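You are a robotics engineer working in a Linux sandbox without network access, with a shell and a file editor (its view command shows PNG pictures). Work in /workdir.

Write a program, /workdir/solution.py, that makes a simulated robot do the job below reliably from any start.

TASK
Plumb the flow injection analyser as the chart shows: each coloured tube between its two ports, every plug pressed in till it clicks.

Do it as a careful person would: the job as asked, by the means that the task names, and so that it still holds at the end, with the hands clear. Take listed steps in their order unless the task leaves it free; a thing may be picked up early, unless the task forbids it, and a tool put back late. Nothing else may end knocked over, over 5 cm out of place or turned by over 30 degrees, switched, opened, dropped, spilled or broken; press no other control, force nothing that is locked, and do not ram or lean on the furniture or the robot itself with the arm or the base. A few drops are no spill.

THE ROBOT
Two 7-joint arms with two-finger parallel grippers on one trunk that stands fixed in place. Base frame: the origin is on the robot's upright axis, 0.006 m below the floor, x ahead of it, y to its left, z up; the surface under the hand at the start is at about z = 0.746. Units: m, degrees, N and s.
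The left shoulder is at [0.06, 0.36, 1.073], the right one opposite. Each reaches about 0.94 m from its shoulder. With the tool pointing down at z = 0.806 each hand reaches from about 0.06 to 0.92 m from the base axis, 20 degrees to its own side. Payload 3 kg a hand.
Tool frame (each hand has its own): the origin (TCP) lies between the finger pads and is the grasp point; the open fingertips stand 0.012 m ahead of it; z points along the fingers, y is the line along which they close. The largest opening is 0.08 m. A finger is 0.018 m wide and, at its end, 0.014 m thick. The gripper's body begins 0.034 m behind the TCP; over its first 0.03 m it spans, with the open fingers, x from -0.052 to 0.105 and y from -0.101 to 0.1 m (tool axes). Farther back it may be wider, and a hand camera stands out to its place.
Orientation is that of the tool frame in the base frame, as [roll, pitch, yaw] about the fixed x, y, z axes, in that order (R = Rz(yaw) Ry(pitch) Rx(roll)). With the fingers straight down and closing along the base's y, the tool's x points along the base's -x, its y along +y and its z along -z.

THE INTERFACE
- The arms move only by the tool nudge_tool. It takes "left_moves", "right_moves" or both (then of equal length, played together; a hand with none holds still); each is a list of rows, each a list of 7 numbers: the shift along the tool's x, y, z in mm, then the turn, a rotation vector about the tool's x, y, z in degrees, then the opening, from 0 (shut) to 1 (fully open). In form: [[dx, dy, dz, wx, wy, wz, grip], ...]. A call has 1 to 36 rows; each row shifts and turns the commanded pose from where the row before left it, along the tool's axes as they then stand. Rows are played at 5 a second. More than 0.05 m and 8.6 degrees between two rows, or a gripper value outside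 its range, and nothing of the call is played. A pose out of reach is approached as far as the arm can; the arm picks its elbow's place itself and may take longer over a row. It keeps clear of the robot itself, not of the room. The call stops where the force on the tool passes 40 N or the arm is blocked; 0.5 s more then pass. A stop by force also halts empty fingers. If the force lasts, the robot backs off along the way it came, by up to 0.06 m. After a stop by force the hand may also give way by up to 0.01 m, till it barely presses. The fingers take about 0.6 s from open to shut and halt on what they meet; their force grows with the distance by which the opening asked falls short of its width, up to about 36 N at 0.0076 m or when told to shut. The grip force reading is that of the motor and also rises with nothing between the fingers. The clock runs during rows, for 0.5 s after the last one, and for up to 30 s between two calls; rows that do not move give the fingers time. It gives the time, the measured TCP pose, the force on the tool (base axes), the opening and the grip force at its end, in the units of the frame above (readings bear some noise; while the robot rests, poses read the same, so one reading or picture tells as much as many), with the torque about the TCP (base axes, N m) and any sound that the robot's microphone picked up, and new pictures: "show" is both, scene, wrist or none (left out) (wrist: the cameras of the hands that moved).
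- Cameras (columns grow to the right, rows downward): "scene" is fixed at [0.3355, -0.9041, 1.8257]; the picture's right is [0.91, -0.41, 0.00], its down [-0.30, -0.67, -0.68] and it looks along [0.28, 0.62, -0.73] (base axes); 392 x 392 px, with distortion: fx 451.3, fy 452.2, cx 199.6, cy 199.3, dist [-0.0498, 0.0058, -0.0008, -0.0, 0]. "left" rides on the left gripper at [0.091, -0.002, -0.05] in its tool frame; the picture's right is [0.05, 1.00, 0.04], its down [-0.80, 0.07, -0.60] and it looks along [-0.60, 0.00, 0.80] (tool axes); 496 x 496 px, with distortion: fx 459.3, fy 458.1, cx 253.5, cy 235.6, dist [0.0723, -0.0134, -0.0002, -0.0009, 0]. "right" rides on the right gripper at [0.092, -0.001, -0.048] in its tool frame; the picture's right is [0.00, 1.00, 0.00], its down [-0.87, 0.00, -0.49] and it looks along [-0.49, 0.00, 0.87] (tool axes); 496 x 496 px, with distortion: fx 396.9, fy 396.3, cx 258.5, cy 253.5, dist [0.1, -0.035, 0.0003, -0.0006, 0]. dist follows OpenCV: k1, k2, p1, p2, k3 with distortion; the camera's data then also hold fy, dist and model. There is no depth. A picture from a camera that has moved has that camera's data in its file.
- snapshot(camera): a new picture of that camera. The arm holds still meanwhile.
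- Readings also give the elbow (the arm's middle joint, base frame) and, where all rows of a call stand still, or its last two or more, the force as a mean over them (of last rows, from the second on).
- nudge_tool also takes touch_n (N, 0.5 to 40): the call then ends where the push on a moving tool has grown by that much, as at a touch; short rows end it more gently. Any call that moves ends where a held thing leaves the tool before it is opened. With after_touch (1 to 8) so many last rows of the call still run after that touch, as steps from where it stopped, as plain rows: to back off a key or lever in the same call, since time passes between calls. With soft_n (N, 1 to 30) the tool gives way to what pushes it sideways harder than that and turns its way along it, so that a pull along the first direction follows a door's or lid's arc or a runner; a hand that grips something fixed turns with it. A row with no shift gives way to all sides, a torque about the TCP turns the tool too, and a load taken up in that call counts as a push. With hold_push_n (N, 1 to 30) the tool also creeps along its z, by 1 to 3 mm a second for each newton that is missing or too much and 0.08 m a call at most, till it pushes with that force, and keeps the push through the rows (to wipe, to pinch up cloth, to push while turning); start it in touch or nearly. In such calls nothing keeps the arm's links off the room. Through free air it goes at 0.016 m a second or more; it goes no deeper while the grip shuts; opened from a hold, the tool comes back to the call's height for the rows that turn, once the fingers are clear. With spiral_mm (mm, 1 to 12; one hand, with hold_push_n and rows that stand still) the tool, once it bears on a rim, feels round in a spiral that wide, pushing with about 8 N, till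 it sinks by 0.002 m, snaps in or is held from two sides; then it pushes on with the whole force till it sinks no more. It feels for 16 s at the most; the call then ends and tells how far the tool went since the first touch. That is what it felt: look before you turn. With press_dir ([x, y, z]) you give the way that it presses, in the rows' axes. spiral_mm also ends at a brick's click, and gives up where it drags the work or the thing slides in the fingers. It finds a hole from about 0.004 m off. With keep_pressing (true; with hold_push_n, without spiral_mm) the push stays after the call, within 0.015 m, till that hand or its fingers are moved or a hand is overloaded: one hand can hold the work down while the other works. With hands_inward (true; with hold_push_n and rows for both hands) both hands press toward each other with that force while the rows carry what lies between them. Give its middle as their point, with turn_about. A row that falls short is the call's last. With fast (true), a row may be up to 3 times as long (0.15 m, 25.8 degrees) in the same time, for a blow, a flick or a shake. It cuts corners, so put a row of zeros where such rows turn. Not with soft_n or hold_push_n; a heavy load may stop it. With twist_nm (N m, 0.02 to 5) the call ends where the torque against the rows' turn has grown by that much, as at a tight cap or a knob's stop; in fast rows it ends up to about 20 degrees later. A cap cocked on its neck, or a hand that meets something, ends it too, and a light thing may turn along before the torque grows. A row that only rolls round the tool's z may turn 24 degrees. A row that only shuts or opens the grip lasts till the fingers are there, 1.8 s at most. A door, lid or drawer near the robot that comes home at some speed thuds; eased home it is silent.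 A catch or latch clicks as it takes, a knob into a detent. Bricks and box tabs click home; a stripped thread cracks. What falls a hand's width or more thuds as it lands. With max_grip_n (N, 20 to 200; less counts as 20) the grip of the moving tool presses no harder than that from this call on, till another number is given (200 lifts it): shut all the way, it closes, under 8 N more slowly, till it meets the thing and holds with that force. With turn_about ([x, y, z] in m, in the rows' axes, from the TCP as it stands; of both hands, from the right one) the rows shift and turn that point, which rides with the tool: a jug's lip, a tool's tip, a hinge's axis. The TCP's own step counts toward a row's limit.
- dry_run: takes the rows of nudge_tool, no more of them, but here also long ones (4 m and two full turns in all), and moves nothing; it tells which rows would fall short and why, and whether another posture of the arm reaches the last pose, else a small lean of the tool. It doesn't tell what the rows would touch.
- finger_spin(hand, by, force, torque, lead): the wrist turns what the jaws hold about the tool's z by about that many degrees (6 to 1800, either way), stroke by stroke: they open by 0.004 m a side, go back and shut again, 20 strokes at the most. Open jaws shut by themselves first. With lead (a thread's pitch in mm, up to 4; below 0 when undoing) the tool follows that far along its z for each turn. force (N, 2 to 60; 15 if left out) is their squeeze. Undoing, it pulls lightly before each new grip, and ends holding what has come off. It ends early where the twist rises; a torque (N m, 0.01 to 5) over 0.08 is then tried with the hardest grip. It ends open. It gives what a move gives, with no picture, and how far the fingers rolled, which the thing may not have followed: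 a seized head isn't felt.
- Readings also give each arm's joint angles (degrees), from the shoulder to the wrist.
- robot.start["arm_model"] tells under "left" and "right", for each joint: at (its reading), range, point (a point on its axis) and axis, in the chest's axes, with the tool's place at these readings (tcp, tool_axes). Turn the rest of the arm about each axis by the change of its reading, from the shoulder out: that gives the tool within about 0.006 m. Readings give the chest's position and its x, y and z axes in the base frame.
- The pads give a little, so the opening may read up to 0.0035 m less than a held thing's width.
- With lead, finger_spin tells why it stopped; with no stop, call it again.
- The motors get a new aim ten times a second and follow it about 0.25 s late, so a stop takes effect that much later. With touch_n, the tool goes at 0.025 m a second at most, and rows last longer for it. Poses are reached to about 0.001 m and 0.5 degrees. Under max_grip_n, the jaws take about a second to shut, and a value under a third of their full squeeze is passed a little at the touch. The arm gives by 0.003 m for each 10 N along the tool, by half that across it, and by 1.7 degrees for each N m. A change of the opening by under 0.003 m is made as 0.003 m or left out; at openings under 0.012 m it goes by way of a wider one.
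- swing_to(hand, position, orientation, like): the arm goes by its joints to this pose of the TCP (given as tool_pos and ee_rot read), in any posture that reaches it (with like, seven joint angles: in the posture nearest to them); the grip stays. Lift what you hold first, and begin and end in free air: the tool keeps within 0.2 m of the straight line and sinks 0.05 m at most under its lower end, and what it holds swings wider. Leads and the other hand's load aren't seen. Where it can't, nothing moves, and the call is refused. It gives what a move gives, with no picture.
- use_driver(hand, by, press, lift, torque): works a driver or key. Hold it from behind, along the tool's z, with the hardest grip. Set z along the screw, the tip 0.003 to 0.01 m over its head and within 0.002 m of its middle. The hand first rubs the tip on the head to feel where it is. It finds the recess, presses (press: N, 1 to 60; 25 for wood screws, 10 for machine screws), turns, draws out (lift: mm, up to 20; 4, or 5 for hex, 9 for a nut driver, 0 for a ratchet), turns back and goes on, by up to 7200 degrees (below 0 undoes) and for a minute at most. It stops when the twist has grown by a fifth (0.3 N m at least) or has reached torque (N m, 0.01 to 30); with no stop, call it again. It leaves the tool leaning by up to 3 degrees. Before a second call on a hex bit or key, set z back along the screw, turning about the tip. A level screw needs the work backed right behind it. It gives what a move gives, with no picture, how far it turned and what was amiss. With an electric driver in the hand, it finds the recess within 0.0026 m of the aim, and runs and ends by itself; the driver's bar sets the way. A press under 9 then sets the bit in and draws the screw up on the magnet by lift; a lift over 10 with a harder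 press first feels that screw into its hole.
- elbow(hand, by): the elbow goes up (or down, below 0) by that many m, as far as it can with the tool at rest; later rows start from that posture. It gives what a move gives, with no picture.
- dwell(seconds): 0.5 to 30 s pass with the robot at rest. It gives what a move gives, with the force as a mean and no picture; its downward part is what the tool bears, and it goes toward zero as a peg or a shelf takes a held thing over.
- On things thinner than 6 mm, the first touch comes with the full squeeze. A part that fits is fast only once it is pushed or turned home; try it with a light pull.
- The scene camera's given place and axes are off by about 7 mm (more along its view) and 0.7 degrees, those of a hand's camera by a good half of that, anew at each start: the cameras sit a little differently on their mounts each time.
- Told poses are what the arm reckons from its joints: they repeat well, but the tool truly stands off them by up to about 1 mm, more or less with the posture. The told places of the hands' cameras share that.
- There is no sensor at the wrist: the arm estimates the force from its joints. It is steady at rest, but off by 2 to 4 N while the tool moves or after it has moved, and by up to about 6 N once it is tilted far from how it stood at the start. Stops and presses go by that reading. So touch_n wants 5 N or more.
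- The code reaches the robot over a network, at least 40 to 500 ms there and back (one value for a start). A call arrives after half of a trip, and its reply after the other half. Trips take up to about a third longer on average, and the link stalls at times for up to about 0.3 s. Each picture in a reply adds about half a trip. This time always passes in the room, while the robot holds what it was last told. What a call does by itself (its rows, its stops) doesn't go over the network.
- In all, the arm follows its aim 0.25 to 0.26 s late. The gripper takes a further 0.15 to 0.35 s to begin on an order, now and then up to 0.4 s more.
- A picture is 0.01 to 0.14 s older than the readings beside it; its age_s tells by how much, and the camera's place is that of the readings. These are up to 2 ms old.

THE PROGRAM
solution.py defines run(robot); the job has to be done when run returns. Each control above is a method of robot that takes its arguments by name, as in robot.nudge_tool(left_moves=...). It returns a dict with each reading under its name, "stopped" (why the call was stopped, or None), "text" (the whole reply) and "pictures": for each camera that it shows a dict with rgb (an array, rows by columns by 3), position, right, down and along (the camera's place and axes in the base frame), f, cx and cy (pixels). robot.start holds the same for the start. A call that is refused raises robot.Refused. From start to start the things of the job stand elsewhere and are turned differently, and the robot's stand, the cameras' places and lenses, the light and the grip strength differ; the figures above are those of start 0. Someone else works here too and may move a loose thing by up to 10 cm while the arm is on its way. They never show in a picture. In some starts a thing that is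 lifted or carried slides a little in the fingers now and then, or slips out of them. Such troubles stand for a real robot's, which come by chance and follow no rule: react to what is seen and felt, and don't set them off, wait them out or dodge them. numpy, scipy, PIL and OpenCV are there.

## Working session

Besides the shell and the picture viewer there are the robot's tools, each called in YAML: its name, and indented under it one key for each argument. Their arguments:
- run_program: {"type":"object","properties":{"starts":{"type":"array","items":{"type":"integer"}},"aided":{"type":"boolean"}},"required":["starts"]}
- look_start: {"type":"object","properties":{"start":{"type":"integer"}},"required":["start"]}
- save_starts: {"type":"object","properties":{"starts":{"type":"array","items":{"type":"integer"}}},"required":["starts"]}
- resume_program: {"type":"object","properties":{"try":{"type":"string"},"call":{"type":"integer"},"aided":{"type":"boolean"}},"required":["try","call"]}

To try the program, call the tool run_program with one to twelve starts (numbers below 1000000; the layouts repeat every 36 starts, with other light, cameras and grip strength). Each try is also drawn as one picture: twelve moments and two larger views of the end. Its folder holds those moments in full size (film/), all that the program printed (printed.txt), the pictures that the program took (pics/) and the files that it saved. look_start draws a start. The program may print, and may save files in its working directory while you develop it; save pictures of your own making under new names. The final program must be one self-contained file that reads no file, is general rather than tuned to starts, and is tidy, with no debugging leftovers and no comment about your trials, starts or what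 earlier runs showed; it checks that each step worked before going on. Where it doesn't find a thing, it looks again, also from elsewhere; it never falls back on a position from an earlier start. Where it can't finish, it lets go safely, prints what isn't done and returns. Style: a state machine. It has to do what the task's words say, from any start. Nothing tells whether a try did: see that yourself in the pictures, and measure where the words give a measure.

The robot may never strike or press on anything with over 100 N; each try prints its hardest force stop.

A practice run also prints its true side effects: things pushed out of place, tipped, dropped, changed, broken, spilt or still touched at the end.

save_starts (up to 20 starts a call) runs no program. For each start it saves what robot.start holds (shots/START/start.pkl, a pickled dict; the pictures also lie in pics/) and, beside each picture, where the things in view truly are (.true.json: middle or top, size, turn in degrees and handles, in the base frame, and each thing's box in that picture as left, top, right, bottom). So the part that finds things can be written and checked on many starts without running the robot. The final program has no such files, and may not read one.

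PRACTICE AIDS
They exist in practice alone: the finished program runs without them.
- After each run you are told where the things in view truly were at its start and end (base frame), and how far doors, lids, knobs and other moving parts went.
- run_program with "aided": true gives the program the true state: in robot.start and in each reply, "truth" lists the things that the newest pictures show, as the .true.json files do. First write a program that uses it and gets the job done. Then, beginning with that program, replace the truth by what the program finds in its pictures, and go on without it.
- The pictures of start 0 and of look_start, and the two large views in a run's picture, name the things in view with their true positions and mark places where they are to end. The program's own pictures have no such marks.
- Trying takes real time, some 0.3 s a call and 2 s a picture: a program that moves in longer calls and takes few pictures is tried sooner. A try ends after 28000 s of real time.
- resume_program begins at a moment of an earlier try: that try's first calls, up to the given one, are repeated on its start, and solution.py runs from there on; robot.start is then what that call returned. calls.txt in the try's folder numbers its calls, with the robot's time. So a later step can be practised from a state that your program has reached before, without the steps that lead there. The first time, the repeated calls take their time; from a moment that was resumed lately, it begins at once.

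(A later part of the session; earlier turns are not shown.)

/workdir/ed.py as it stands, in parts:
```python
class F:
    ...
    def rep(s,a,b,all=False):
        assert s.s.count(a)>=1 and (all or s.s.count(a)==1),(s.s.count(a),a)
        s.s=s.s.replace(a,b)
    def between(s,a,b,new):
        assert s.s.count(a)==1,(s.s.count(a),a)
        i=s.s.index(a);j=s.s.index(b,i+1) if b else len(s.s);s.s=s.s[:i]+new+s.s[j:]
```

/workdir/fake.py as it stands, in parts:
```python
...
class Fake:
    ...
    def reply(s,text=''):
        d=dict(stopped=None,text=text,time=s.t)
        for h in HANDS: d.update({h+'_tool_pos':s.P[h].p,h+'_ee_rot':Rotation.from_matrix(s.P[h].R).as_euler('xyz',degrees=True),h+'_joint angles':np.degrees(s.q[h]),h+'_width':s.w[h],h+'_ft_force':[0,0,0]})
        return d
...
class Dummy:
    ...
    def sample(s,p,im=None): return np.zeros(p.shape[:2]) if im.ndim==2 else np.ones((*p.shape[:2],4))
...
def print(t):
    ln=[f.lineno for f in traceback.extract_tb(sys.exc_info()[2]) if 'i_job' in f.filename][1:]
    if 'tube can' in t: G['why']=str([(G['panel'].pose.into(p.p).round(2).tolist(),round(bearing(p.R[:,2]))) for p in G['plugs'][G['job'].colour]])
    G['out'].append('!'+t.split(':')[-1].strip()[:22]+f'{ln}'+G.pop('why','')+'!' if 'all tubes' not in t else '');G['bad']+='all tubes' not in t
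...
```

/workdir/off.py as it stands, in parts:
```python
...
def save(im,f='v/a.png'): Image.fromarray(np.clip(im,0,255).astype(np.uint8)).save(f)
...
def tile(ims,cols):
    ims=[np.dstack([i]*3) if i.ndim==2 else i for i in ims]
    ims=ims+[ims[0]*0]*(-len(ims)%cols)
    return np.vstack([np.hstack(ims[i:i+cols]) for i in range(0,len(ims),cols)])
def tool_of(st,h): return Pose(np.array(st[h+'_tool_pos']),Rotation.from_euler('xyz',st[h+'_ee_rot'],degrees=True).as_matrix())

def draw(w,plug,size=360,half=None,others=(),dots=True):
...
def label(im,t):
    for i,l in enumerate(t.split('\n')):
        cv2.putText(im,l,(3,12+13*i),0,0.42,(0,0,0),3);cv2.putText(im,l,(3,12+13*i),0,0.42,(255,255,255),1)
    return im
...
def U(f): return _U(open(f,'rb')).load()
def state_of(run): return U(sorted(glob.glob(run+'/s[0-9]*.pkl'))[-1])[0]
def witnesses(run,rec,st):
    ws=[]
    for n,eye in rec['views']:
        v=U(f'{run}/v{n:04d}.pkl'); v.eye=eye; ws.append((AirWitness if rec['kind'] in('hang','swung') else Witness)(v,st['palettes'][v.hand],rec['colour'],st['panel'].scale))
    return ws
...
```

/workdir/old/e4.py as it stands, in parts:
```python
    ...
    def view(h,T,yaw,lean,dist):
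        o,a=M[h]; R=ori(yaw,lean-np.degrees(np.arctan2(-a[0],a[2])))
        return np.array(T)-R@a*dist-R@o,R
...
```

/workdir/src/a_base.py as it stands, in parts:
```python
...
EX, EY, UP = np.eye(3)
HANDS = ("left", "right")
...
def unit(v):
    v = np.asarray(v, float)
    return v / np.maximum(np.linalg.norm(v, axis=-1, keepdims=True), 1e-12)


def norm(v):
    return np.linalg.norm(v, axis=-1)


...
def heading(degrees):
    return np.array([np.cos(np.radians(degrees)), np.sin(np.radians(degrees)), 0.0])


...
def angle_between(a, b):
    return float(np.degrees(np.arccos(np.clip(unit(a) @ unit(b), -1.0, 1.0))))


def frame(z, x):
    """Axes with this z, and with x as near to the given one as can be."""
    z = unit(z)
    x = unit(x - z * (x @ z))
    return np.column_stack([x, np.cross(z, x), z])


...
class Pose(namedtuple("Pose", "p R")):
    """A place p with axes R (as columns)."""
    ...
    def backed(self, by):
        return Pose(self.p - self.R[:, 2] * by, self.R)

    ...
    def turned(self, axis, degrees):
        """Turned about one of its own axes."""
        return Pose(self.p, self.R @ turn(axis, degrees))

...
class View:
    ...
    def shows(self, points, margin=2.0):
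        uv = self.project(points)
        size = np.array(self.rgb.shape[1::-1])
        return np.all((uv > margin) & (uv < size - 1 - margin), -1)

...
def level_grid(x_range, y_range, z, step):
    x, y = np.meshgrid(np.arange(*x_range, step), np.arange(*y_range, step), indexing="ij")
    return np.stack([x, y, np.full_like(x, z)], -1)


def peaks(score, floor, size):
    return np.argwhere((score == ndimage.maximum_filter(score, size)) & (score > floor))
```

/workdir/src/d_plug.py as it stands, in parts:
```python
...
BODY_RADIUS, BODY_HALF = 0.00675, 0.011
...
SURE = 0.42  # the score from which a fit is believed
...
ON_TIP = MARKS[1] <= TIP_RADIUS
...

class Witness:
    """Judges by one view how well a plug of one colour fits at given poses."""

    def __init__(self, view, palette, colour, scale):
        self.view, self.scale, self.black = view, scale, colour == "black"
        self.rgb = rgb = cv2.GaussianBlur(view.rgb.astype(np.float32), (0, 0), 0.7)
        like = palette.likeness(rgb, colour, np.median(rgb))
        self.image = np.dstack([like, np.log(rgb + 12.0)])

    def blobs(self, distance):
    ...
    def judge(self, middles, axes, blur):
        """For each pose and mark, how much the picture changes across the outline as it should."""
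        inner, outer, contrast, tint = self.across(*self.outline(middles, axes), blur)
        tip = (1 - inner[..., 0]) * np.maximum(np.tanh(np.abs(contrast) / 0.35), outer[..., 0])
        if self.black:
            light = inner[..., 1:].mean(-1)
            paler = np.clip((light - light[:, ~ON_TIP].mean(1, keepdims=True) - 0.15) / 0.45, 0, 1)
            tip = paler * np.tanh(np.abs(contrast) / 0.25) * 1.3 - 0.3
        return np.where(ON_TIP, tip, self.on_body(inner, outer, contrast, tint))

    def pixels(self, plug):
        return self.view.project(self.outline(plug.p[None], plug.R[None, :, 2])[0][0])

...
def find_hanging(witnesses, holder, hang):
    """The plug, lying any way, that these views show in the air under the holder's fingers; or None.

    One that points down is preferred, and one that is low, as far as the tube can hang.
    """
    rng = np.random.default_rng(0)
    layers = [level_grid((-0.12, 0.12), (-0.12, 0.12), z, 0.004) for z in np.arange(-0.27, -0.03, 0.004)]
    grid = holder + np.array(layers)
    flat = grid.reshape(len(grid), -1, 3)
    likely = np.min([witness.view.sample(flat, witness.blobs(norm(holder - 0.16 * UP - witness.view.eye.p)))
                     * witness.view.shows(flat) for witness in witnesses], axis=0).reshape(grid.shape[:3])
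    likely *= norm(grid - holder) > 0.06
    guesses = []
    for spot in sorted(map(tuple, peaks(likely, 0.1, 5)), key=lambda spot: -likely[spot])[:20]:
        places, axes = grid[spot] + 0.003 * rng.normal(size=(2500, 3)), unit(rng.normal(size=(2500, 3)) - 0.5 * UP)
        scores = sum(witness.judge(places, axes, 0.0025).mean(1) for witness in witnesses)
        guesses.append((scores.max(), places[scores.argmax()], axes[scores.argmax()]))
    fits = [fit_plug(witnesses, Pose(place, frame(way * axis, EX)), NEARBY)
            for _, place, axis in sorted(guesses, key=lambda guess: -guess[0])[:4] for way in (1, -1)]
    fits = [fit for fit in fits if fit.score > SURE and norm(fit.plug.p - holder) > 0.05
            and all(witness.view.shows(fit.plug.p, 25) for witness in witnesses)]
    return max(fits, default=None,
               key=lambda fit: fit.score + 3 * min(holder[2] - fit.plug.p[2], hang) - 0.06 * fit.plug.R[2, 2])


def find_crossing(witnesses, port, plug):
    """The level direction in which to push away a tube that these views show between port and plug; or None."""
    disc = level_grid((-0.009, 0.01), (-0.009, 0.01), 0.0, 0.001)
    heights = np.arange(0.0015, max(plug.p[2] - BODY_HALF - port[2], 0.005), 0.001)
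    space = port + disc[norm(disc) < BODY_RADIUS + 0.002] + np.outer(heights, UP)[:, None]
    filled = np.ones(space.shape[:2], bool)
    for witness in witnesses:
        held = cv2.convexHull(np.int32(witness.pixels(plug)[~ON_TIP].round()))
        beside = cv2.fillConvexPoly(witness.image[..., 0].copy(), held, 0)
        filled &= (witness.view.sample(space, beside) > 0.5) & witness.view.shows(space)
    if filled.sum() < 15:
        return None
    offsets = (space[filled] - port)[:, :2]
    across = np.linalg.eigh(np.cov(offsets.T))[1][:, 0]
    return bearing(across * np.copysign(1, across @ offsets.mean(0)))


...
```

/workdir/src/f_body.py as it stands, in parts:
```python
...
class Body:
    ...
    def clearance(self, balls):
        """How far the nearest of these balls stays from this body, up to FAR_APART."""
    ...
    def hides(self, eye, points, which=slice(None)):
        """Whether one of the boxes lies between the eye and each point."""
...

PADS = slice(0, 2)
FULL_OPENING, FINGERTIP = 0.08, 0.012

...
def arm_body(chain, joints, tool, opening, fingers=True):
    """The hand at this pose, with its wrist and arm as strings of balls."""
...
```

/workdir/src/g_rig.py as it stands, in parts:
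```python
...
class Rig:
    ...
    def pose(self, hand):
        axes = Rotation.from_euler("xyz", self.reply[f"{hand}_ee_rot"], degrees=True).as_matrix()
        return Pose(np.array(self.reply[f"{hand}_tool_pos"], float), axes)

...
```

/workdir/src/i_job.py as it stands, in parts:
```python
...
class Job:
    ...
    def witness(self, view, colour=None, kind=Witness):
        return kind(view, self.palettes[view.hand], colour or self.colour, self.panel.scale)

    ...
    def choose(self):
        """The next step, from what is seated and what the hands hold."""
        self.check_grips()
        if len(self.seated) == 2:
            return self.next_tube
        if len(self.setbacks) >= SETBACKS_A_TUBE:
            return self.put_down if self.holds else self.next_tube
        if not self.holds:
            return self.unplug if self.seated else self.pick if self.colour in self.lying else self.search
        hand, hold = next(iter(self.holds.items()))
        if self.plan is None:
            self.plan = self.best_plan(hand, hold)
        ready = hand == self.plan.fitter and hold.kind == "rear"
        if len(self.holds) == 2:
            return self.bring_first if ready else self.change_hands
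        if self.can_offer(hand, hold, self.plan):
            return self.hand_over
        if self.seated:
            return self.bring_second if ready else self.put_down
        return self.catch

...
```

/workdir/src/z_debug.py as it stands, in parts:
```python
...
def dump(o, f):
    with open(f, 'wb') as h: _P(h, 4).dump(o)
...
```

```bash
cd /workdir && cp -r src old/src_027 && cat > t_tail.py <<'EOF'
# tail evidence of recorded fits, as they are and turned round
exec(open('off.py').read())
def tail(w,plug):
    fan=np.array([unit(np.array([x,y,-1.0])) for x,y in itertools.product(np.linspace(-.6,.6,7),repeat=2)])
    lines=plug.backed(BODY_HALF*w.scale+0.003).out(fan[:,None]*np.linspace(0.002,0.016,8)[:,None])
    return float(w.view.sample(lines,w.image)[...,0].mean(1).max())
out=[]
for f in sorted(glob.glob('runs/0[12]*/fits.pkl')):
    run=f[:-9]
    if run[5:8]<'014': continue
    try: F=U(f);st=state_of(run)
    except Exception as e: continue
    for i,x in enumerate(F):
        k=x.get('kind')
        if k in('hang','swung') or k=='locate' and x['state']=='hand_over':
            if k=='swung' and x['colour']!='black': continue
            ws=witnesses(run,x,st);p=x['fit'].plug
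            out.append((run[5:].replace('_start','s')+f':{i}',k,x['colour'],x['fit'].score,[tail(w,p) for w in ws],[tail(w,p.turned(EX,180)) for w in ws],angle_between(p.R[:,2],-UP)))
pickle.dump(out,open('v/tail.pkl','wb'))
EOF
time python t_tail.py; python - <<'EOF'
import pickle,numpy as np
o=pickle.load(open('/workdir/v/tail.pkl','rb'))
for k in('hang','swung','locate'):
  for b in(0,1):
    r=[x for x in o if x[1]==k and (x[2]=='black')==b]
    if not r: continue
    T=np.array([[np.mean(x[4]),np.mean(x[5])] for x in r]);print(k,b,len(r),np.percentile(T,[0,1,5,50,95,99,100],axis=0).T.round(2).tolist())
for x in o:
    if x[1]=='hang' and np.mean(x[4])<np.mean(x[5])+.15 or x[1]=='locate' and np.mean(x[4])<.6: print(x[0],x[1],x[2],round(x[3],2),np.round(x[4],2),np.round(x[5],2),round(x[6]))
EOF
```

```text
hang 0 604 [[0.0, 0.67, 0.96, 1.0, 1.0, 1.0, 1.0], [0.0, 0.0, 0.0, 0.01, 0.55, 0.67, 0.93]]
hang 1 111 [[0.57, 0.6, 0.9, 1.0, 1.0, 1.0, 1.0], [0.02, 0.03, 0.07, 0.34, 1.0, 1.0, 1.0]]
swung 1 141 [[0.0, 0.0, 0.06, 1.0, 1.0, 1.0, 1.0], [0.0, 0.03, 0.12, 0.55, 0.99, 1.0, 1.0]]
locate 0 1335 [[0.73, 0.99, 1.0, 1.0, 1.0, 1.0, 1.0], [0.0, 0.58, 0.77, 1.0, 1.0, 1.0, 1.0]]
locate 1 333 [[0.21, 0.32, 1.0, 1.0, 1.0, 1.0, 1.0], [0.05, 0.34, 0.89, 1.0, 1.0, 1.0, 1.0]]
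014s16:52 hang red 0.55 [0.66 0.68] [0.75 0.78] 135
014s7:5 hang blue 0.51 [1. 1.] [0.86 1.  ] 29
014s7:11 hang blue 0.42 [0. 0.] [0.   0.01] 72
015s16:117 hang black 0.68 [1. 1.] [1. 1.] 47
015s16:122 hang black 0.71 [1. 1.] [1. 1.] 46
026s30:68 hang green 0.52 [1. 1.] [0.75 0.99] 9
026s32:102 hang black 0.89 [1. 1.] [0.76 0.99] 7
026s61:95 hang black 0.89 [1. 1.] [0.88 0.98] 13
027s60:101 hang black 0.85 [0.84 0.63] [1. 1.] 171
027s60:104 locate black 0.59 [0.21] [1.] 58
027s60:105 locate black 0.82 [0.22] [1.] 59
027s60:106 locate black 0.62 [0.41 0.22] [1. 1.] 59
027s60:107 locate black 0.69 [0.41 0.22] [1. 1.] 59
027s60:108 locate black 0.52 [0.41 0.23] [1. 1.] 59
027s60:109 locate black 0.63 [0.41 0.23] [1. 1.] 59
027s60:122 hang black 0.56 [1. 1.] [1. 1.] 36
027s60:126 hang black 0.64 [1. 1.] [1. 1.] 172
027s60:130 hang black 0.48 [0.97 1.  ] [1.   0.79] 24
027s60:139 hang black 0.7 [1. 1.] [1.   0.99] 174
027s60:143 hang black 0.57 [1. 1.] [1. 1.] 38
027s60:154 hang black 0.76 [0.2 1. ] [1. 1.] 169
027s60:158 hang black 0.54 [1. 1.] [1. 1.] 18
027s60:170 hang black 0.68 [1. 1.] [1. 1.] 131
027s60:174 hang black 0.59 [0.63 0.6 ] [0.92 0.84] 135
027s60:178 hang black 0.67 [1. 1.] [1. 1.] 130
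027s60:191 hang black 0.56 [1. 1.] [1. 1.] 30
027s60:195 hang black 0.66 [1. 1.] [1. 1.] 172
027s60:199 hang black 0.67 [1.   0.99] [1. 1.] 173
027s60:205 hang black 0.7 [1. 1.] [1. 1.] 172
027s60:209 hang black 0.76 [0.98 1.  ] [0.84 0.89] 89
027s60:218 hang black 0.76 [1. 1.] [1. 1.] 138
027s60:220 hang black 0.75 [1. 1.] [0.95 0.94] 24
027s60:233 hang black 0.75 [1. 1.] [0.82 0.91] 19
027s60:235 hang black 0.77 [1. 1.] [0.81 0.9 ] 14
027s64:97 hang black 0.82 [1. 1.] [0.92 0.83] 5
real	1m56.239s
user	1m37.285s
sys	0m3.805s
```

```bash
cd /workdir && PYTHONPATH=. python - <<'EOF'
from ed import F
with F('d_plug') as f:
    f.rep('''    def pixels(self, plug):
''','''    def tail(self, plug):
        """How well a tube shows, from 0 to 1, that leaves the rear of a plug at this pose."""
        fan = unit(level_grid((-0.6, 0.7), (-0.6, 0.7), -1.0, 0.2)).reshape(-1, 1, 3)
        lines = plug.backed(BODY_HALF * self.scale + 0.003).out(fan * np.linspace(0.002, 0.016, 8)[:, None])
        seen = self.view.sample(lines, self.image)
        body = self.view.sample(plug.p[None, None], self.image)
        return float((seen[..., 0] * (1 - self.black * paler(seen, body))).mean(1).max())

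    def screened(self, place):
        """Whether this place is in line with a part of a hand that looks like the plug."""
        beyond = self.view.eye.p + 0.5 * unit(place - self.view.eye.p)
        return self.black and any(body.hides(self.view.eye.p, beyond[None], BLACK_PARTS) for body in self.view.bodies)

    def pixels(self, plug):
''')
    f.rep('''class Witness:
''','''def paler(samples, others):
    """From 0 to 1, how much brighter these samples of a witness's image are than the mean of each row of others."""
    return np.clip((samples[..., 1:].mean(-1) - others[..., 1:].mean((-2, -1))[:, None] - 0.15) / 0.45, 0, 1)


class Witness:
''')
    f.rep('''            light = inner[..., 1:].mean(-1)
            paler = np.clip((light - light[:, ~ON_TIP].mean(1, keepdims=True) - 0.15) / 0.45, 0, 1)
            tip = paler * np.tanh(np.abs(contrast) / 0.25) * 1.3 - 0.3
''','''            tip = paler(inner, inner[:, ~ON_TIP]) * np.tanh(np.abs(contrast) / 0.25) * 1.3 - 0.3
''')
    f.rep('''    for spot in sorted(map(tuple, peaks(likely, 0.1, 5)), key=lambda spot: -likely[spot])[:20]:
''','''    spots = [spot for spot in map(tuple, peaks(likely, 0.1, 5)) if in_the_open(grid[spot])]
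    for spot in sorted(spots, key=lambda spot: -likely[spot])[:20]:
''')
    f.rep('''    likely *= norm(grid - holder) > 0.06
    guesses = []
''','''    likely *= norm(grid - holder) > 0.06

    def in_the_open(place):
        return all(witness.view.shows(place, 25) and not witness.screened(place) for witness in witnesses)

    def merit(fit):
        tail = np.mean([witness.tail(fit.plug) for witness in witnesses])
        return fit.score + 0.3 * tail + 3 * min(holder[2] - fit.plug.p[2], hang) - 0.06 * fit.plug.R[2, 2]

    guesses = []
''')
    f.between('''    fits = [fit for fit in fits if fit.score > SURE and norm(fit.plug.p - holder) > 0.05
''','''def find_crossing''','''    fits = [fit for fit in fits if fit.score > SURE and norm(fit.plug.p - holder) > 0.05 and in_the_open(fit.plug.p)]
    return max(fits, key=merit, default=None)


''')
    f.rep("One that points down is preferred, and one that is low, as far as the tube can hang.","One with a tube at its rear is preferred, one that points down, and one that is low, as far as the tube can hang.")
with F('f_body') as f:
    f.rep("PADS = slice(0, 2)\n","PADS, BLACK_PARTS = [0, 1], [0, 1, 7, 8]  # among the hand's boxes\n")
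EOF
cat ed.py; sed -n '/^def find_hanging/,/^def find_crossing/p' src/d_plug.py
cat > t_h2.py <<'EOF'
# refit hang records, list and draw those that differ from the recorded fits
exec(open('off.py').read())
black=sys.argv[1]=='b';n=0;bad=[]
for run in sorted(r for a in sys.argv[2:] for r in glob.glob('runs/'+a.replace('s','_start'))):
    if not os.path.exists(run+'/fits.pkl'): continue
    F=U(run+'/fits.pkl');st=state_of(run)
    for i,x in enumerate(F):
        if x['kind']!='hang' or (x['colour']=='black')!=black: continue
        ws=witnesses(run,x,st);n+=1
        for w in ws:
            s=w.view.state;ch=st['rig'].chains
            w.view.bodies=[arm_body(ch[h],np.radians(s[h+'_joint angles']),tool_of(s,h),s[h+'_width']) for h in HANDS]
        r=find_hanging(ws,x['top'],x.get('hang',.2));name=run[5:].replace('_start','s')+f':{i}'
        nx=F[i+1] if i+1<len(F) else None;ok=nx and nx['kind']=='swung' and round(nx['fit'].score,2)
        if r is None or norm(r.plug.p-x['fit'].plug.p)>.004 or angle_between(r.plug.R[:,2],x['fit'].plug.R[:,2])>20:
            print(name,x['colour'],'was',round(x['fit'].score,2),'then',ok,'now',r and (round(r.score,2),round(1000*norm(r.plug.p-x['fit'].plug.p)),round(angle_between(r.plug.R[:,2],x['fit'].plug.R[:,2])),np.round([w.tail(r.plug) for w in ws],2)));bad.append((name,ws,r,x))
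print(n)
ims=[]
for name,ws,r,x in bad[:32]:
    for w in ws: ims.append(label(draw(w,r.plug,200,2.2*0.026*w.view.focal[0]/norm(r.plug.p-w.view.eye.p)) if r else cv2.resize(w.view.rgb[196:,98:398],(200,200),interpolation=cv2.INTER_AREA),name+('' if r else ' none')))
if ims: save(tile(ims,8),f'v/hang_{sys.argv[1]}.png')
EOF
time python t_h2.py b '01[45]s*' '02*'
```

```text
class F:
    def __init__(s,n): s.n='/workdir/src/'+n+'.py'; s.s=open(s.n).read()
    def __enter__(s): return s
    def __exit__(s,t,*a):
        if t is None: open(s.n,'w').write(s.s)
    def rep(s,a,b,all=False):
        assert s.s.count(a)>=1 and (all or s.s.count(a)==1),(s.s.count(a),a)
        s.s=s.s.replace(a,b)
    def between(s,a,b,new):
        assert s.s.count(a)==1,(s.s.count(a),a)
        i=s.s.index(a);j=s.s.index(b,i+1) if b else len(s.s);s.s=s.s[:i]+new+s.s[j:]
def find_hanging(witnesses, holder, hang):
    """The plug, lying any way, that these views show in the air under the holder's fingers; or None.

    One with a tube at its rear is preferred, one that points down, and one that is low, as far as the tube can hang.
    """
    rng = np.random.default_rng(0)
    layers = [level_grid((-0.12, 0.12), (-0.12, 0.12), z, 0.004) for z in np.arange(-0.27, -0.03, 0.004)]
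    grid = holder + np.array(layers)
    flat = grid.reshape(len(grid), -1, 3)
    likely = np.min([witness.view.sample(flat, witness.blobs(norm(holder - 0.16 * UP - witness.view.eye.p)))
                     * witness.view.shows(flat) for witness in witnesses], axis=0).reshape(grid.shape[:3])
    likely *= norm(grid - holder) > 0.06

    def in_the_open(place):
        return all(witness.view.shows(place, 25) and not witness.screened(place) for witness in witnesses)

    def merit(fit):
        tail = np.mean([witness.tail(fit.plug) for witness in witnesses])
        return fit.score + 0.3 * tail + 3 * min(holder[2] - fit.plug.p[2], hang) - 0.06 * fit.plug.R[2, 2]

    guesses = []
    spots = [spot for spot in map(tuple, peaks(likely, 0.1, 5)) if in_the_open(grid[spot])]
    for spot in sorted(spots, key=lambda spot: -likely[spot])[:20]:
        places, axes = grid[spot] + 0.003 * rng.normal(size=(2500, 3)), unit(rng.normal(size=(2500, 3)) - 0.5 * UP)
        scores = sum(witness.judge(places, axes, 0.0025).mean(1) for witness in witnesses)
        guesses.append((scores.max(), places[scores.argmax()], axes[scores.argmax()]))
    fits = [fit_plug(witnesses, Pose(place, frame(way * axis, EX)), NEARBY)
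            for _, place, axis in sorted(guesses, key=lambda guess: -guess[0])[:4] for way in (1, -1)]
    fits = [fit for fit in fits if fit.score > SURE and norm(fit.plug.p - holder) > 0.05 and in_the_open(fit.plug.p)]
    return max(fits, key=merit, default=None)


def find_crossing(witnesses, port, plug):
015s16:117 black was 0.68 then 0.83 now (0.85, 1, 179, array([0.86, 1.  ]))
015s16:122 black was 0.71 then 0.8 now (0.86, 1, 179, array([0.99, 1.  ]))
027s60:101 black was 0.85 then 0.64 now (0.73, 1, 179, array([1.  , 0.93]))
027s60:122 black was 0.56 then 0.17 now (0.55, 95, 149, array([1.  , 0.85]))
027s60:126 black was 0.64 then -0.06 now (0.51, 70, 48, array([0.97, 0.84]))
027s60:130 black was 0.48 then 0.0 now (0.42, 117, 83, array([0.7, 1. ]))
027s60:137 black was 0.61 then 0.43 now (0.44, 55, 6, array([0.99, 0.63]))
027s60:139 black was 0.7 then -0.06 now (0.56, 34, 9, array([0.88, 0.78]))
027s60:143 black was 0.57 then 0.22 now (0.63, 83, 165, array([1., 1.]))
027s60:150 black was 0.52 then -0.07 now (0.47, 43, 18, array([0.41, 0.61]))
027s60:154 black was 0.76 then 0.3 now (0.43, 57, 137, array([0.44, 0.61]))
027s60:158 black was 0.54 then 0.39 now (0.43, 59, 14, array([1.  , 0.54]))
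027s60:170 black was 0.68 then 0.33 now (0.44, 141, 123, array([0.63, 0.66]))
027s60:174 black was 0.59 then 0.19 now (0.58, 30, 90, array([0.25, 1.  ]))
027s60:178 black was 0.67 then 0.18 now (0.58, 90, 26, array([1., 1.]))
027s60:191 black was 0.56 then 0.29 now (0.66, 102, 110, array([0.82, 0.77]))
027s60:195 black was 0.66 then 0.01 now (0.66, 103, 88, array([0.82, 0.79]))
027s60:199 black was 0.67 then -0.03 now (0.65, 101, 89, array([0.88, 0.7 ]))
027s60:205 black was 0.7 then 0.02 now (0.74, 131, 100, array([0.41, 0.8 ]))
027s60:225 black was 0.7 then 0.77 now (0.63, 6, 75, array([0.93, 1.  ]))
111
real	4m16.571s
user	4m15.164s
sys	0m3.241s
```

View /workdir/v/hang_b.png

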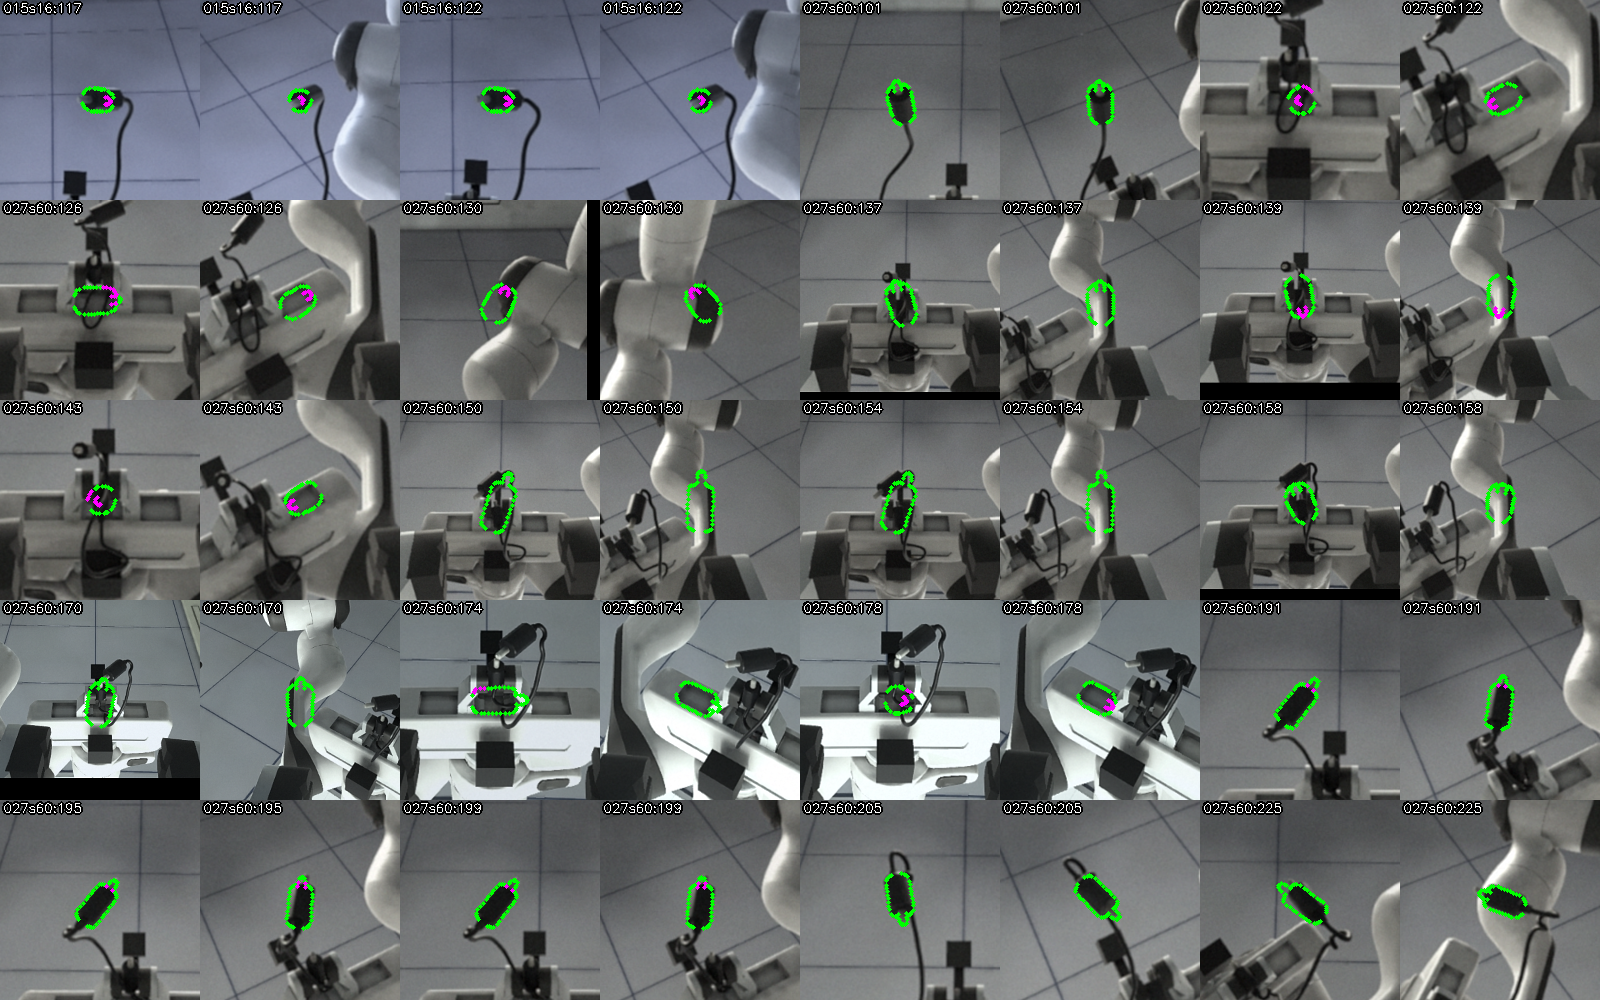

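```bash
cd /workdir && PYTHONPATH=. python - <<'EOF'
from ed import F
with F('d_plug') as f:
    f.between('''    def tail(self, plug):
''','''    def pixels(self, plug):
''','''    def tail(self, plug):
        """How well a tube shows, from 0 to 1, that leaves the rear of a plug at this pose."""
        boot = plug.backed(BODY_HALF * self.scale + 0.004)
        fan = np.array([np.outer(np.linspace(0.002, 0.014, 7), heading(angle)) for angle in range(-70, 71, 7)])
        seen = self.view.sample(Pose(boot.p, frame(boot.p - self.view.eye.p, -plug.R[:, 2])).out(fan), self.image)
        body = self.view.sample(plug.out(np.outer((-0.008, 0.0, 0.008), UP))[:, None], self.image)
        return float((seen[..., 0] * (1 - self.black * paler(seen, body.min(0)[None]))).mean(1).max())

    def screened(self, place):
        """Whether a part of the robot could pass for the plug at this place."""
        ray = self.view.eye.p + np.outer(np.arange(0.06, 0.9, 0.005), unit(place - self.view.eye.p))
        return self.black and any(body.clearance(np.pad(ray, ((0, 0), (0, 1)))) < 0 for body in self.view.bodies)

''')
    f.rep('''        return all(witness.view.shows(place, 25) and not witness.screened(place) for witness in witnesses)
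''','''        return (all(witness.view.shows(place, 25) for witness in witnesses)
                and not all(witness.screened(place) for witness in witnesses))
''')
with F('f_body') as f:
    f.rep("PADS, BLACK_PARTS = [0, 1], [0, 1, 7, 8]  # among the hand's boxes\n","PADS = slice(0, 2)\n")
EOF
sed -n 1,60p src/a_base.py | grep -A6 "def frame"
(time python t_h2.py b '01[45]s*' '02*') > v/hb.txt 2>&1 &
sed -i 's/^def tail(w,plug):/def tail(w,plug): return w.tail(plug)\ndef tail0(w,plug):/' t_tail.py; python t_tail.py; cat > t_tail2.py <<'EOF'
import pickle,numpy as np
o=pickle.load(open('/workdir/v/tail.pkl','rb'))
for k in('hang','swung','locate'):
  for b in(0,1):
    r=[x for x in o if x[1]==k and (x[2]=='black')==b]
    if not r: continue
    T=np.array([[np.mean(x[4]),np.mean(x[5])] for x in r]);print(k,b,len(r),np.percentile(T,[0,1,5,50,95,99,100],axis=0).T.round(2).tolist())
for x in o:
    if x[1]=='hang' and np.mean(x[4])<np.mean(x[5])+.15 and '027s60' not in x[0] or x[1]=='locate' and np.max(x[4])<.8: print(x[0],x[1],x[2],round(x[3],2),np.round(x[4],2),np.round(x[5],2),round(x[6]))
EOF
python t_tail2.py; wait; cat v/hb.txt
```

```text
hang 0 604 [[0.0, 0.44, 0.62, 0.98, 1.0, 1.0, 1.0], [0.0, 0.0, 0.0, 0.0, 0.18, 0.45, 0.66]]
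hang 1 111 [[0.01, 0.02, 0.11, 0.53, 0.94, 0.99, 1.0], [0.0, 0.0, 0.0, 0.0, 0.59, 0.78, 0.79]]
swung 1 141 [[0.0, 0.01, 0.04, 0.44, 0.84, 0.9, 0.95], [0.0, 0.0, 0.0, 0.11, 0.66, 0.92, 0.99]]
locate 0 1335 [[0.27, 0.71, 0.88, 1.0, 1.0, 1.0, 1.0], [0.0, 0.14, 0.2, 0.29, 0.4, 0.59, 1.0]]
locate 1 333 [[0.0, 0.16, 0.25, 0.53, 0.95, 1.0, 1.0], [0.02, 0.09, 0.19, 0.45, 0.78, 0.89, 1.0]]
014s0:75 locate black 0.84 [0.37] [0.38] 60
014s0:80 locate black 0.66 [0.22] [0.09] 67
014s0:81 locate black 0.69 [0.55 0.59] [0.23 0.38] 64
014s1:76 locate black 0.77 [0.53] [0.51] 59
014s1:77 locate black 0.79 [0.45 0.53] [0.12 0.56] 54
014s1:81 locate black 0.65 [0.62] [0.17] 67
014s1:82 locate black 0.71 [0.63 0.53] [0.   0.26] 62
014s16:6 locate blue 0.65 [0.3] [1.] 29
014s16:16 locate blue 0.55 [0.78] [0.35] 11
014s16:20 locate blue 0.63 [0.69] [0.96] 26
014s16:52 hang red 0.55 [0.18 0.12] [0.67 0.65] 135
014s16:54 locate red 0.76 [0.34] [0.12] 7
014s2:75 locate black 0.67 [0.27] [0.32] 60
014s2:81 locate black 0.64 [0.68 0.17] [0.49 0.46] 62
014s2:97 locate purple 0.51 [0.27] [0.3] 62
014s2:98 locate purple 0.56 [0.43 0.39] [0.29 0.31] 59
014s22:9 hang blue 0.53 [1.   0.27] [0.   0.98] 7
014s22:18 locate blue 0.46 [0.59] [0.29] 51
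014s22:19 locate blue 0.56 [0.77 0.56] [0.15 0.29] 51
014s22:54 locate red 0.68 [0.78] [0.] 90
014s22:59 locate red 0.86 [0.64] [0.] 101
014s22:106 locate black 0.77 [0.51] [0.55] 60
014s22:107 locate black 0.8 [0.75 0.61] [0.31 0.79] 56
014s22:112 locate black 0.62 [0.41] [0.29] 62
014s22:113 locate black 0.63 [0.49 0.36] [0.3  0.55] 50
014s7:11 hang blue 0.42 [0. 0.] [0.   0.02] 72
014s7:12 hang blue 0.42 [0.37 0.44] [0.31 0.34] 28
014s7:90 locate black 0.67 [0.25] [0.29] 64
014s7:91 locate black 0.68 [0.72 0.39] [0.77 0.59] 55
014s7:95 locate black 0.72 [0.38] [0.27] 71
015s10:75 locate black 0.81 [0.38] [0.42] 61
015s10:80 locate black 0.7 [0.36] [0.17] 71
015s10:81 locate black 0.55 [0.34] [0.23] 40
015s11:84 locate black 0.63 [0.24] [0.37] 59
015s11:92 locate black 0.7 [0.46] [0.29] 62
015s11:93 locate black 0.73 [0.53 0.5 ] [0.42 0.45] 56
015s12:81 locate black 0.56 [0.54] [0.53] 59
015s12:87 locate black 0.5 [0.79] [0.28] 71
015s12:88 locate black 0.5 [0.64] [0.04] 58
015s13:79 locate black 0.58 [0.36] [0.46] 61
015s13:88 locate black 0.59 [0.73] [0.03] 97
015s14:73 locate black 0.68 [0.49] [0.52] 54
015s14:78 locate black 0.72 [0.41] [0.28] 61
015s14:79 locate black 0.62 [0.77 0.5 ] [0.55 0.74] 51
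015s16:84 locate black 0.77 [0.17] [0.41] 60
015s16:89 locate black 0.6 [0.24] [0.37] 60
015s16:94 locate black 0.69 [0.22] [0.31] 60
015s16:99 locate black 0.62 [0.32] [0.48] 58
015s16:104 locate black 0.65 [0.79] [0.5] 79
015s16:105 locate black 0.59 [0.74] [0.18] 66
015s16:106 locate black 0.51 [0.61 0.74] [0.01 0.2 ] 67
015s16:111 locate black 0.57 [0.52] [0.68] 61
015s16:112 locate black 0.58 [0.72 0.34] [0.39 0.39] 61
015s16:113 hang black 0.75 [0.07 0.14] [0.05 0.14] 25
015s16:116 locate black 0.69 [0.75] [0.47] 77
015s16:120 locate black 0.3 [0.64] [1.] 20
015s16:121 locate black 0.42 [0.67] [1.] 12
015s16:125 locate black 0.39 [0.39] [0.49] 71
015s16:126 locate black 0.49 [0.55 0.37] [0.55 0.49] 70
015s4:73 locate black 0.79 [0.23] [0.4] 61
015s4:78 locate black 0.63 [0.26] [0.43] 62
015s4:79 locate black 0.64 [0.67 0.31] [0.51 0.6 ] 54
015s5:74 locate black 0.87 [0.3] [0.28] 60
015s5:75 locate black 0.91 [0.71 0.29] [0.31 0.28] 59
015s5:80 locate black 0.78 [0.76 0.8 ] [0.01 0.62] 56
015s6:78 locate black 0.84 [0.37] [0.26] 61
015s6:83 locate black 0.6 [0.53] [0.52] 60
015s7:8 locate blue 0.64 [0.78] [0.29] 54
015s7:31 locate red 0.59 [0.71] [0.35] 55
015s7:64 locate purple 0.6 [0.77] [0.29] 58
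015s7:70 locate black 0.57 [0.31] [0.34] 61
015s7:71 locate black 0.7 [0.74 0.42] [0.64 0.65] 53
015s7:75 locate black 0.74 [0.26] [0.14] 62
015s7:76 locate black 0.7 [0.53 0.48] [0.23 0.14] 62
015s8:67 locate purple 0.72 [0.74] [0.32] 54
015s8:73 locate black 0.73 [0.46] [0.48] 61
015s8:78 locate black 0.59 [0.66] [0.16] 75
015s9:78 locate black 0.58 [0.4] [0.43] 60
015s9:86 locate black 0.69 [0.69] [0.29] 76
020s0:9 locate blue 0.75 [0.71] [0.29] 74
020s0:85 locate black 0.99 [0.29] [0.32] 57
020s0:86 locate black 0.95 [0.66 0.32] [0.33 0.35] 57
020s0:91 locate black 0.99 [0.29] [0.31] 57
020s0:92 locate black 0.95 [0.32 0.29] [0.07 0.32] 56
020s1:78 locate black 1.0 [0.38] [0.59] 56
020s1:79 locate black 0.95 [0.69 0.4 ] [0.35 0.56] 56
020s1:80 hang black 0.79 [0.06 0.13] [0.   0.03] 6
020s1:83 locate black 0.98 [0.54] [0.63] 54
020s15:74 locate black 1.0 [0.32] [0.46] 57
020s15:79 locate black 0.95 [0.27] [0.36] 55
020s17:75 locate black 0.97 [0.36] [0.58] 57
020s17:80 locate black 0.93 [0.33] [0.48] 54
020s18:11 locate blue 0.93 [0.73] [0.29] 57
020s18:80 locate black 0.89 [0.34] [0.44] 55
020s18:81 locate black 0.95 [0.59 0.29] [0.28 0.37] 58
020s18:85 locate black 0.99 [0.25] [0.37] 55
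020s18:86 locate black 0.91 [0.3  0.26] [0.26 0.62] 49
020s19:56 locate orange 0.81 [0.71] [0.35] 53
020s19:72 locate purple 0.92 [0.74] [0.34] 54
020s19:83 locate black 0.94 [0.29] [0.4] 57
020s19:88 locate black 0.93 [0.63] [0.43] 50
020s2:74 locate black 0.98 [0.41] [0.65] 57
020s2:79 locate black 0.94 [0.29] [0.39] 56
020s20:72 locate purple 0.94 [0.7] [0.29] 56
020s20:79 locate black 0.99 [0.29] [0.38] 58
020s20:83 locate black 0.99 [0.29] [0.27] 57
020s20:88 locate black 0.99 [0.28] [0.34] 57
020s20:89 locate black 0.94 [0.72 0.3 ] [0.51 0.3 ] 57
020s21:72 locate black 0.99 [0.29] [0.48] 57
020s21:74 hang black 0.91 [0.02 0.21] [0. 0.] 9
020s21:77 locate black 0.81 [0.17] [0.32] 57
020s21:78 locate black 0.9 [0.72 0.26] [0.51 0.34] 56
020s22:83 locate black 0.99 [0.34] [0.49] 57
020s22:88 locate black 0.85 [0.38] [0.39] 56
020s22:89 locate black 0.93 [0.72 0.58] [0.23 0.47] 52
020s23:84 locate black 0.94 [0.28] [0.39] 57
020s23:85 locate black 0.9 [0.58 0.29] [0.36 0.53] 50
020s23:88 locate black 0.88 [0.32] [0.48] 55
020s23:89 locate black 0.87 [0.47 0.53] [0.19 0.57] 54
020s23:93 locate black 0.93 [0.27] [0.43] 58
020s3:80 locate black 0.99 [0.34] [0.61] 57
020s3:86 locate black 0.94 [0.29] [0.49] 55
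020s3:87 locate black 0.87 [0.45 0.32] [0.45 0.5 ] 50
023s40:77 locate black 0.99 [0.25] [0.44] 58
023s40:82 locate black 0.89 [0.26] [0.34] 54
023s40:83 locate black 0.96 [0.48 0.22] [0.37 0.4 ] 54
023s41:73 locate black 0.94 [0.29] [0.36] 58
023s41:78 locate black 0.92 [0.29] [0.35] 57
023s41:79 locate black 0.94 [0.72 0.29] [0.47 0.39] 56
023s42:82 locate black 0.94 [0.28] [0.43] 58
023s42:87 locate black 0.92 [0.29] [0.45] 57
023s43:69 locate black 0.94 [0.59] [0.57] 58
023s43:75 locate black 0.98 [0.45] [0.35] 57
023s44:67 locate purple 0.92 [0.7] [0.26] 57
023s44:73 locate black 0.97 [0.32] [0.44] 57
023s44:74 locate black 0.94 [0.67 0.47] [0.5  0.62] 57
023s44:75 hang black 0.93 [0.08 0.2 ] [0. 0.] 5
023s44:81 locate black 0.93 [0.58] [0.48] 53
023s45:78 locate purple 0.97 [0.74] [0.31] 55
023s45:84 locate black 0.99 [0.35] [0.53] 57
023s45:85 locate black 0.91 [0.63 0.38] [0.51 0.52] 57
023s45:86 hang black 0.86 [0.14 0.11] [0. 0.] 3
023s45:89 locate black 0.92 [0.28] [0.34] 56
023s45:90 locate black 0.92 [0.64 0.24] [0.35 0.3 ] 57
023s46:79 locate black 0.99 [0.48] [0.51] 59
023s46:80 locate black 0.92 [0.43 0.46] [0.13 0.52] 58
023s46:81 hang black 0.88 [0.22 0.03] [0. 0.] 6
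023s46:84 locate black 0.84 [0.34] [0.61] 49
023s46:85 locate black 0.99 [0.37 0.31] [0.4  0.56] 47
023s47:8 locate blue 0.96 [0.76] [0.29] 55
023s47:80 locate black 0.9 [0.44] [0.59] 53
023s47:86 locate black 0.97 [0.42] [0.32] 57
023s48:34 locate red 0.79 [0.78] [0.33] 53
023s48:81 locate black 0.98 [0.28] [0.3] 55
023s48:82 locate black 0.9 [0.8  0.22] [0.37 0.36] 56
023s48:86 locate black 0.92 [0.26] [0.41] 54
023s49:29 locate red 0.84 [0.3] [1.] 17
023s49:84 locate black 0.95 [0.56] [0.59] 57
023s49:85 locate black 0.95 [0.62 0.51] [0.45 0.6 ] 56
023s49:89 locate black 0.89 [0.29] [0.3] 57
023s49:90 locate black 0.98 [0.73 0.29] [0.47 0.3 ] 56
023s50:76 locate black 0.94 [0.4] [0.42] 57
023s50:77 locate black 0.89 [0.57 0.24] [0.29 0.38] 58
023s50:81 locate black 0.97 [0.29] [0.37] 55
023s50:82 locate black 0.94 [0.4  0.39] [0.24 0.43] 58
023s52:82 locate black 0.9 [0.37] [0.42] 57
023s52:87 locate black 0.99 [0.34] [0.33] 55
026s27:100 locate black 0.99 [0.36] [0.45] 58
026s27:105 locate black 0.94 [0.29] [0.3] 58
026s30:14 hang blue 0.85 [0.49 0.35] [0.48 0.52] 32
026s30:107 hang orange 0.77 [0.51 0.65] [0.82 0.09] 72
026s30:139 locate black 0.98 [0.26] [0.31] 57
026s30:141 hang black 0.87 [0.02 0.23] [0. 0.] 9
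026s30:144 locate black 0.95 [0.25] [0.28] 57
026s30:145 locate black 0.94 [0.41 0.26] [0.31 0.27] 57
026s32:104 hang black 0.91 [0.09 0.32] [0.14 0.14] 19
026s32:106 locate black 0.98 [0.29] [0.32] 59
026s32:111 locate black 0.96 [0.37] [0.66] 58
026s32:112 locate black 0.94 [0.69 0.43] [0.51 0.71] 56
026s33:100 hang black 0.85 [0.01 0.03] [0.07 0.45] 11
026s33:109 locate black 0.88 [0.46] [0.35] 66
026s33:110 locate black 0.88 [0.76 0.46] [0.54 0.44] 65
026s33:115 locate black 0.94 [0.77] [0.55] 75
026s60:30 locate yellow 0.73 [0.73] [0.35] 53
026s60:103 hang black 0.94 [0.2  0.49] [0.14 0.61] 11
026s60:144 locate black 0.91 [0.62] [0.59] 63
026s61:97 locate black 0.95 [0.46] [0.35] 58
026s61:98 locate black 0.91 [0.67 0.44] [0.45 0.43] 57
026s61:102 locate black 0.93 [0.53] [0.51] 57
026s61:103 locate black 0.93 [0.56 0.52] [0.5  0.56] 57
027s32:97 hang black 0.92 [0.   0.08] [0.14 0.17] 11
027s32:99 locate black 0.94 [0.27] [0.32] 58
027s32:100 locate black 0.75 [0.26] [0.32] 58
027s32:101 locate black 0.93 [0.54 0.28] [0.44 0.38] 57
027s32:102 locate black 0.84 [0.54 0.28] [0.45 0.37] 57
027s32:103 locate black 0.85 [0.53 0.28] [0.44 0.39] 57
027s32:104 locate black 0.76 [0.54 0.28] [0.43 0.38] 57
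027s32:108 locate black 0.94 [0.2] [0.09] 57
027s32:109 locate black 0.8 [0.2] [0.11] 57
027s32:110 locate black 0.91 [0.74 0.2 ] [0.37 0.16] 56
027s32:111 locate black 0.84 [0.73 0.19] [0.38 0.17] 56
027s32:112 locate black 0.78 [0.74 0.19] [0.39 0.17] 56
027s32:113 locate black 0.75 [0.69 0.2 ] [0.37 0.16] 56
027s33:68 locate green 0.85 [0.78] [0.39] 57
027s33:106 locate black 0.8 [0.34] [0.4] 56
027s33:107 locate black 0.76 [0.71 0.33] [0.33 0.42] 56
027s33:108 locate black 0.86 [0.7  0.32] [0.32 0.39] 56
027s33:109 locate black 0.65 [0.7  0.32] [0.32 0.4 ] 56
027s33:110 locate black 0.76 [0.71 0.33] [0.32 0.4 ] 56
027s33:115 locate black 0.81 [0.6] [0.4] 61
027s60:96 locate black 0.82 [0.43] [0.4] 57
027s60:104 locate black 0.59 [0.] [0.66] 58
027s60:105 locate black 0.82 [0.] [0.61] 59
027s60:106 locate black 0.62 [0.22 0.11] [0.65 0.68] 59
027s60:107 locate black 0.69 [0.22 0.11] [0.65 0.68] 59
027s60:108 locate black 0.52 [0.22 0.13] [0.64 0.68] 59
027s60:109 locate black 0.63 [0.21 0.11] [0.65 0.68] 59
027s60:164 locate black 0.95 [0.46] [0.75] 52
027s60:165 locate black 0.74 [0.47] [0.75] 51
027s60:186 locate black 0.8 [0.62] [0.54] 60
027s60:213 locate black 0.7 [0.51] [0.39] 55
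027s60:228 locate black 0.86 [0.61] [0.48] 63
027s60:239 locate black 0.77 [0.1] [0.26] 58
027s60:240 locate black 0.73 [0.71 0.09] [0.49 0.26] 57
027s60:241 locate black 0.75 [0.66 0.1 ] [0.49 0.27] 57
027s60:242 locate black 0.69 [0.68 0.09] [0.5  0.27] 57
027s60:243 locate black 0.74 [0.71 0.09] [0.49 0.26] 57
027s63:78 locate purple 0.93 [0.7] [0.29] 55
027s63:92 locate black 0.94 [0.46] [0.64] 57
027s63:93 locate black 0.68 [0.41] [0.63] 56
027s63:101 locate black 0.83 [0.74] [0.81] 48
027s63:102 locate black 0.76 [0.64] [0.82] 41
027s63:107 locate black 0.76 [0.64] [0.6] 53
027s64:85 locate purple 0.91 [0.76] [0.29] 53
027s64:99 hang black 0.75 [0.   0.03] [0.09 0.18] 12
027s64:101 locate black 0.98 [0.27] [0.35] 56
027s64:102 locate black 0.77 [0.27] [0.35] 56
027s64:103 locate black 0.96 [0.64 0.28] [0.37 0.35] 55
027s64:104 locate black 0.87 [0.7  0.28] [0.42 0.36] 56
027s64:105 locate black 0.8 [0.6  0.28] [0.36 0.35] 55
027s64:106 locate black 0.78 [0.63 0.28] [0.37 0.34] 56
027s64:110 locate black 0.89 [0.29] [0.34] 56
027s64:111 locate black 0.74 [0.28] [0.32] 57
027s64:112 locate black 0.92 [0.44 0.28] [0.29 0.34] 56
027s64:113 locate black 0.87 [0.43 0.26] [0.23 0.33] 56
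027s64:114 locate black 0.79 [0.37 0.28] [0.22 0.34] 56
027s64:115 locate black 0.78 [0.5  0.25] [0.32 0.33] 57
027s65:56 locate green 0.85 [0.78] [0.35] 55
027s65:98 hang black 0.9 [0.25 0.07] [0.   0.04] 10
027s65:100 locate black 0.85 [0.24] [0.22] 58
027s65:101 locate black 0.71 [0.26] [0.2] 58
027s65:103 locate black 0.83 [0.78 0.26] [0.53 0.27] 56
027s65:109 locate black 0.97 [0.29] [0.4] 57
027s65:110 locate black 0.79 [0.31] [0.4] 57
027s65:111 locate black 0.96 [0.73 0.33] [0.34 0.39] 57
027s65:112 locate black 0.78 [0.64 0.35] [0.34 0.4 ] 57
027s65:113 locate black 0.85 [0.63 0.36] [0.34 0.4 ] 57
027s65:114 locate black 0.67 [0.64 0.35] [0.34 0.4 ] 57
027s60:101 black was 0.85 then 0.64 now (0.73, 1, 179, array([0.16, 0.42]))
027s60:122 black was 0.56 then 0.17 now (0.59, 122, 135, array([0.47, 0.19]))
027s60:126 black was 0.64 then -0.06 now (0.61, 140, 62, array([0.63, 0.64]))
027s60:130 black was 0.48 then 0.0 now (0.64, 132, 92, array([0.7 , 0.61]))
027s60:137 black was 0.61 then 0.43 now None
027s60:139 black was 0.7 then -0.06 now None
027s60:143 black was 0.57 then 0.22 now None
027s60:150 black was 0.52 then -0.07 now (0.68, 79, 88, array([0.  , 0.34]))
027s60:154 black was 0.76 then 0.3 now (0.54, 75, 10, array([0.24, 0.2 ]))
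027s60:158 black was 0.54 then 0.39 now (0.53, 82, 164, array([0.39, 0.23]))
027s60:170 black was 0.68 then 0.33 now (0.44, 141, 127, array([0.51, 0.55]))
027s60:174 black was 0.59 then 0.19 now (0.66, 72, 18, array([1.  , 0.72]))
027s60:178 black was 0.67 then 0.18 now (0.53, 145, 44, array([0.43, 1.  ]))
027s60:191 black was 0.56 then 0.29 now (0.66, 102, 110, array([0.53, 0.55]))
027s60:195 black was 0.66 then 0.01 now (0.66, 103, 88, array([0.62, 0.38]))
027s60:199 black was 0.67 then -0.03 now (0.65, 101, 89, array([0.68, 0.49]))
027s60:205 black was 0.7 then 0.02 now (0.74, 131, 100, array([0.18, 0.66]))
027s60:218 black was 0.76 then 0.65 now (0.62, 1, 179, array([0.54, 1.  ]))
111

real	4m6.811s
user	4m2.205s
sys	0m3.066s
```

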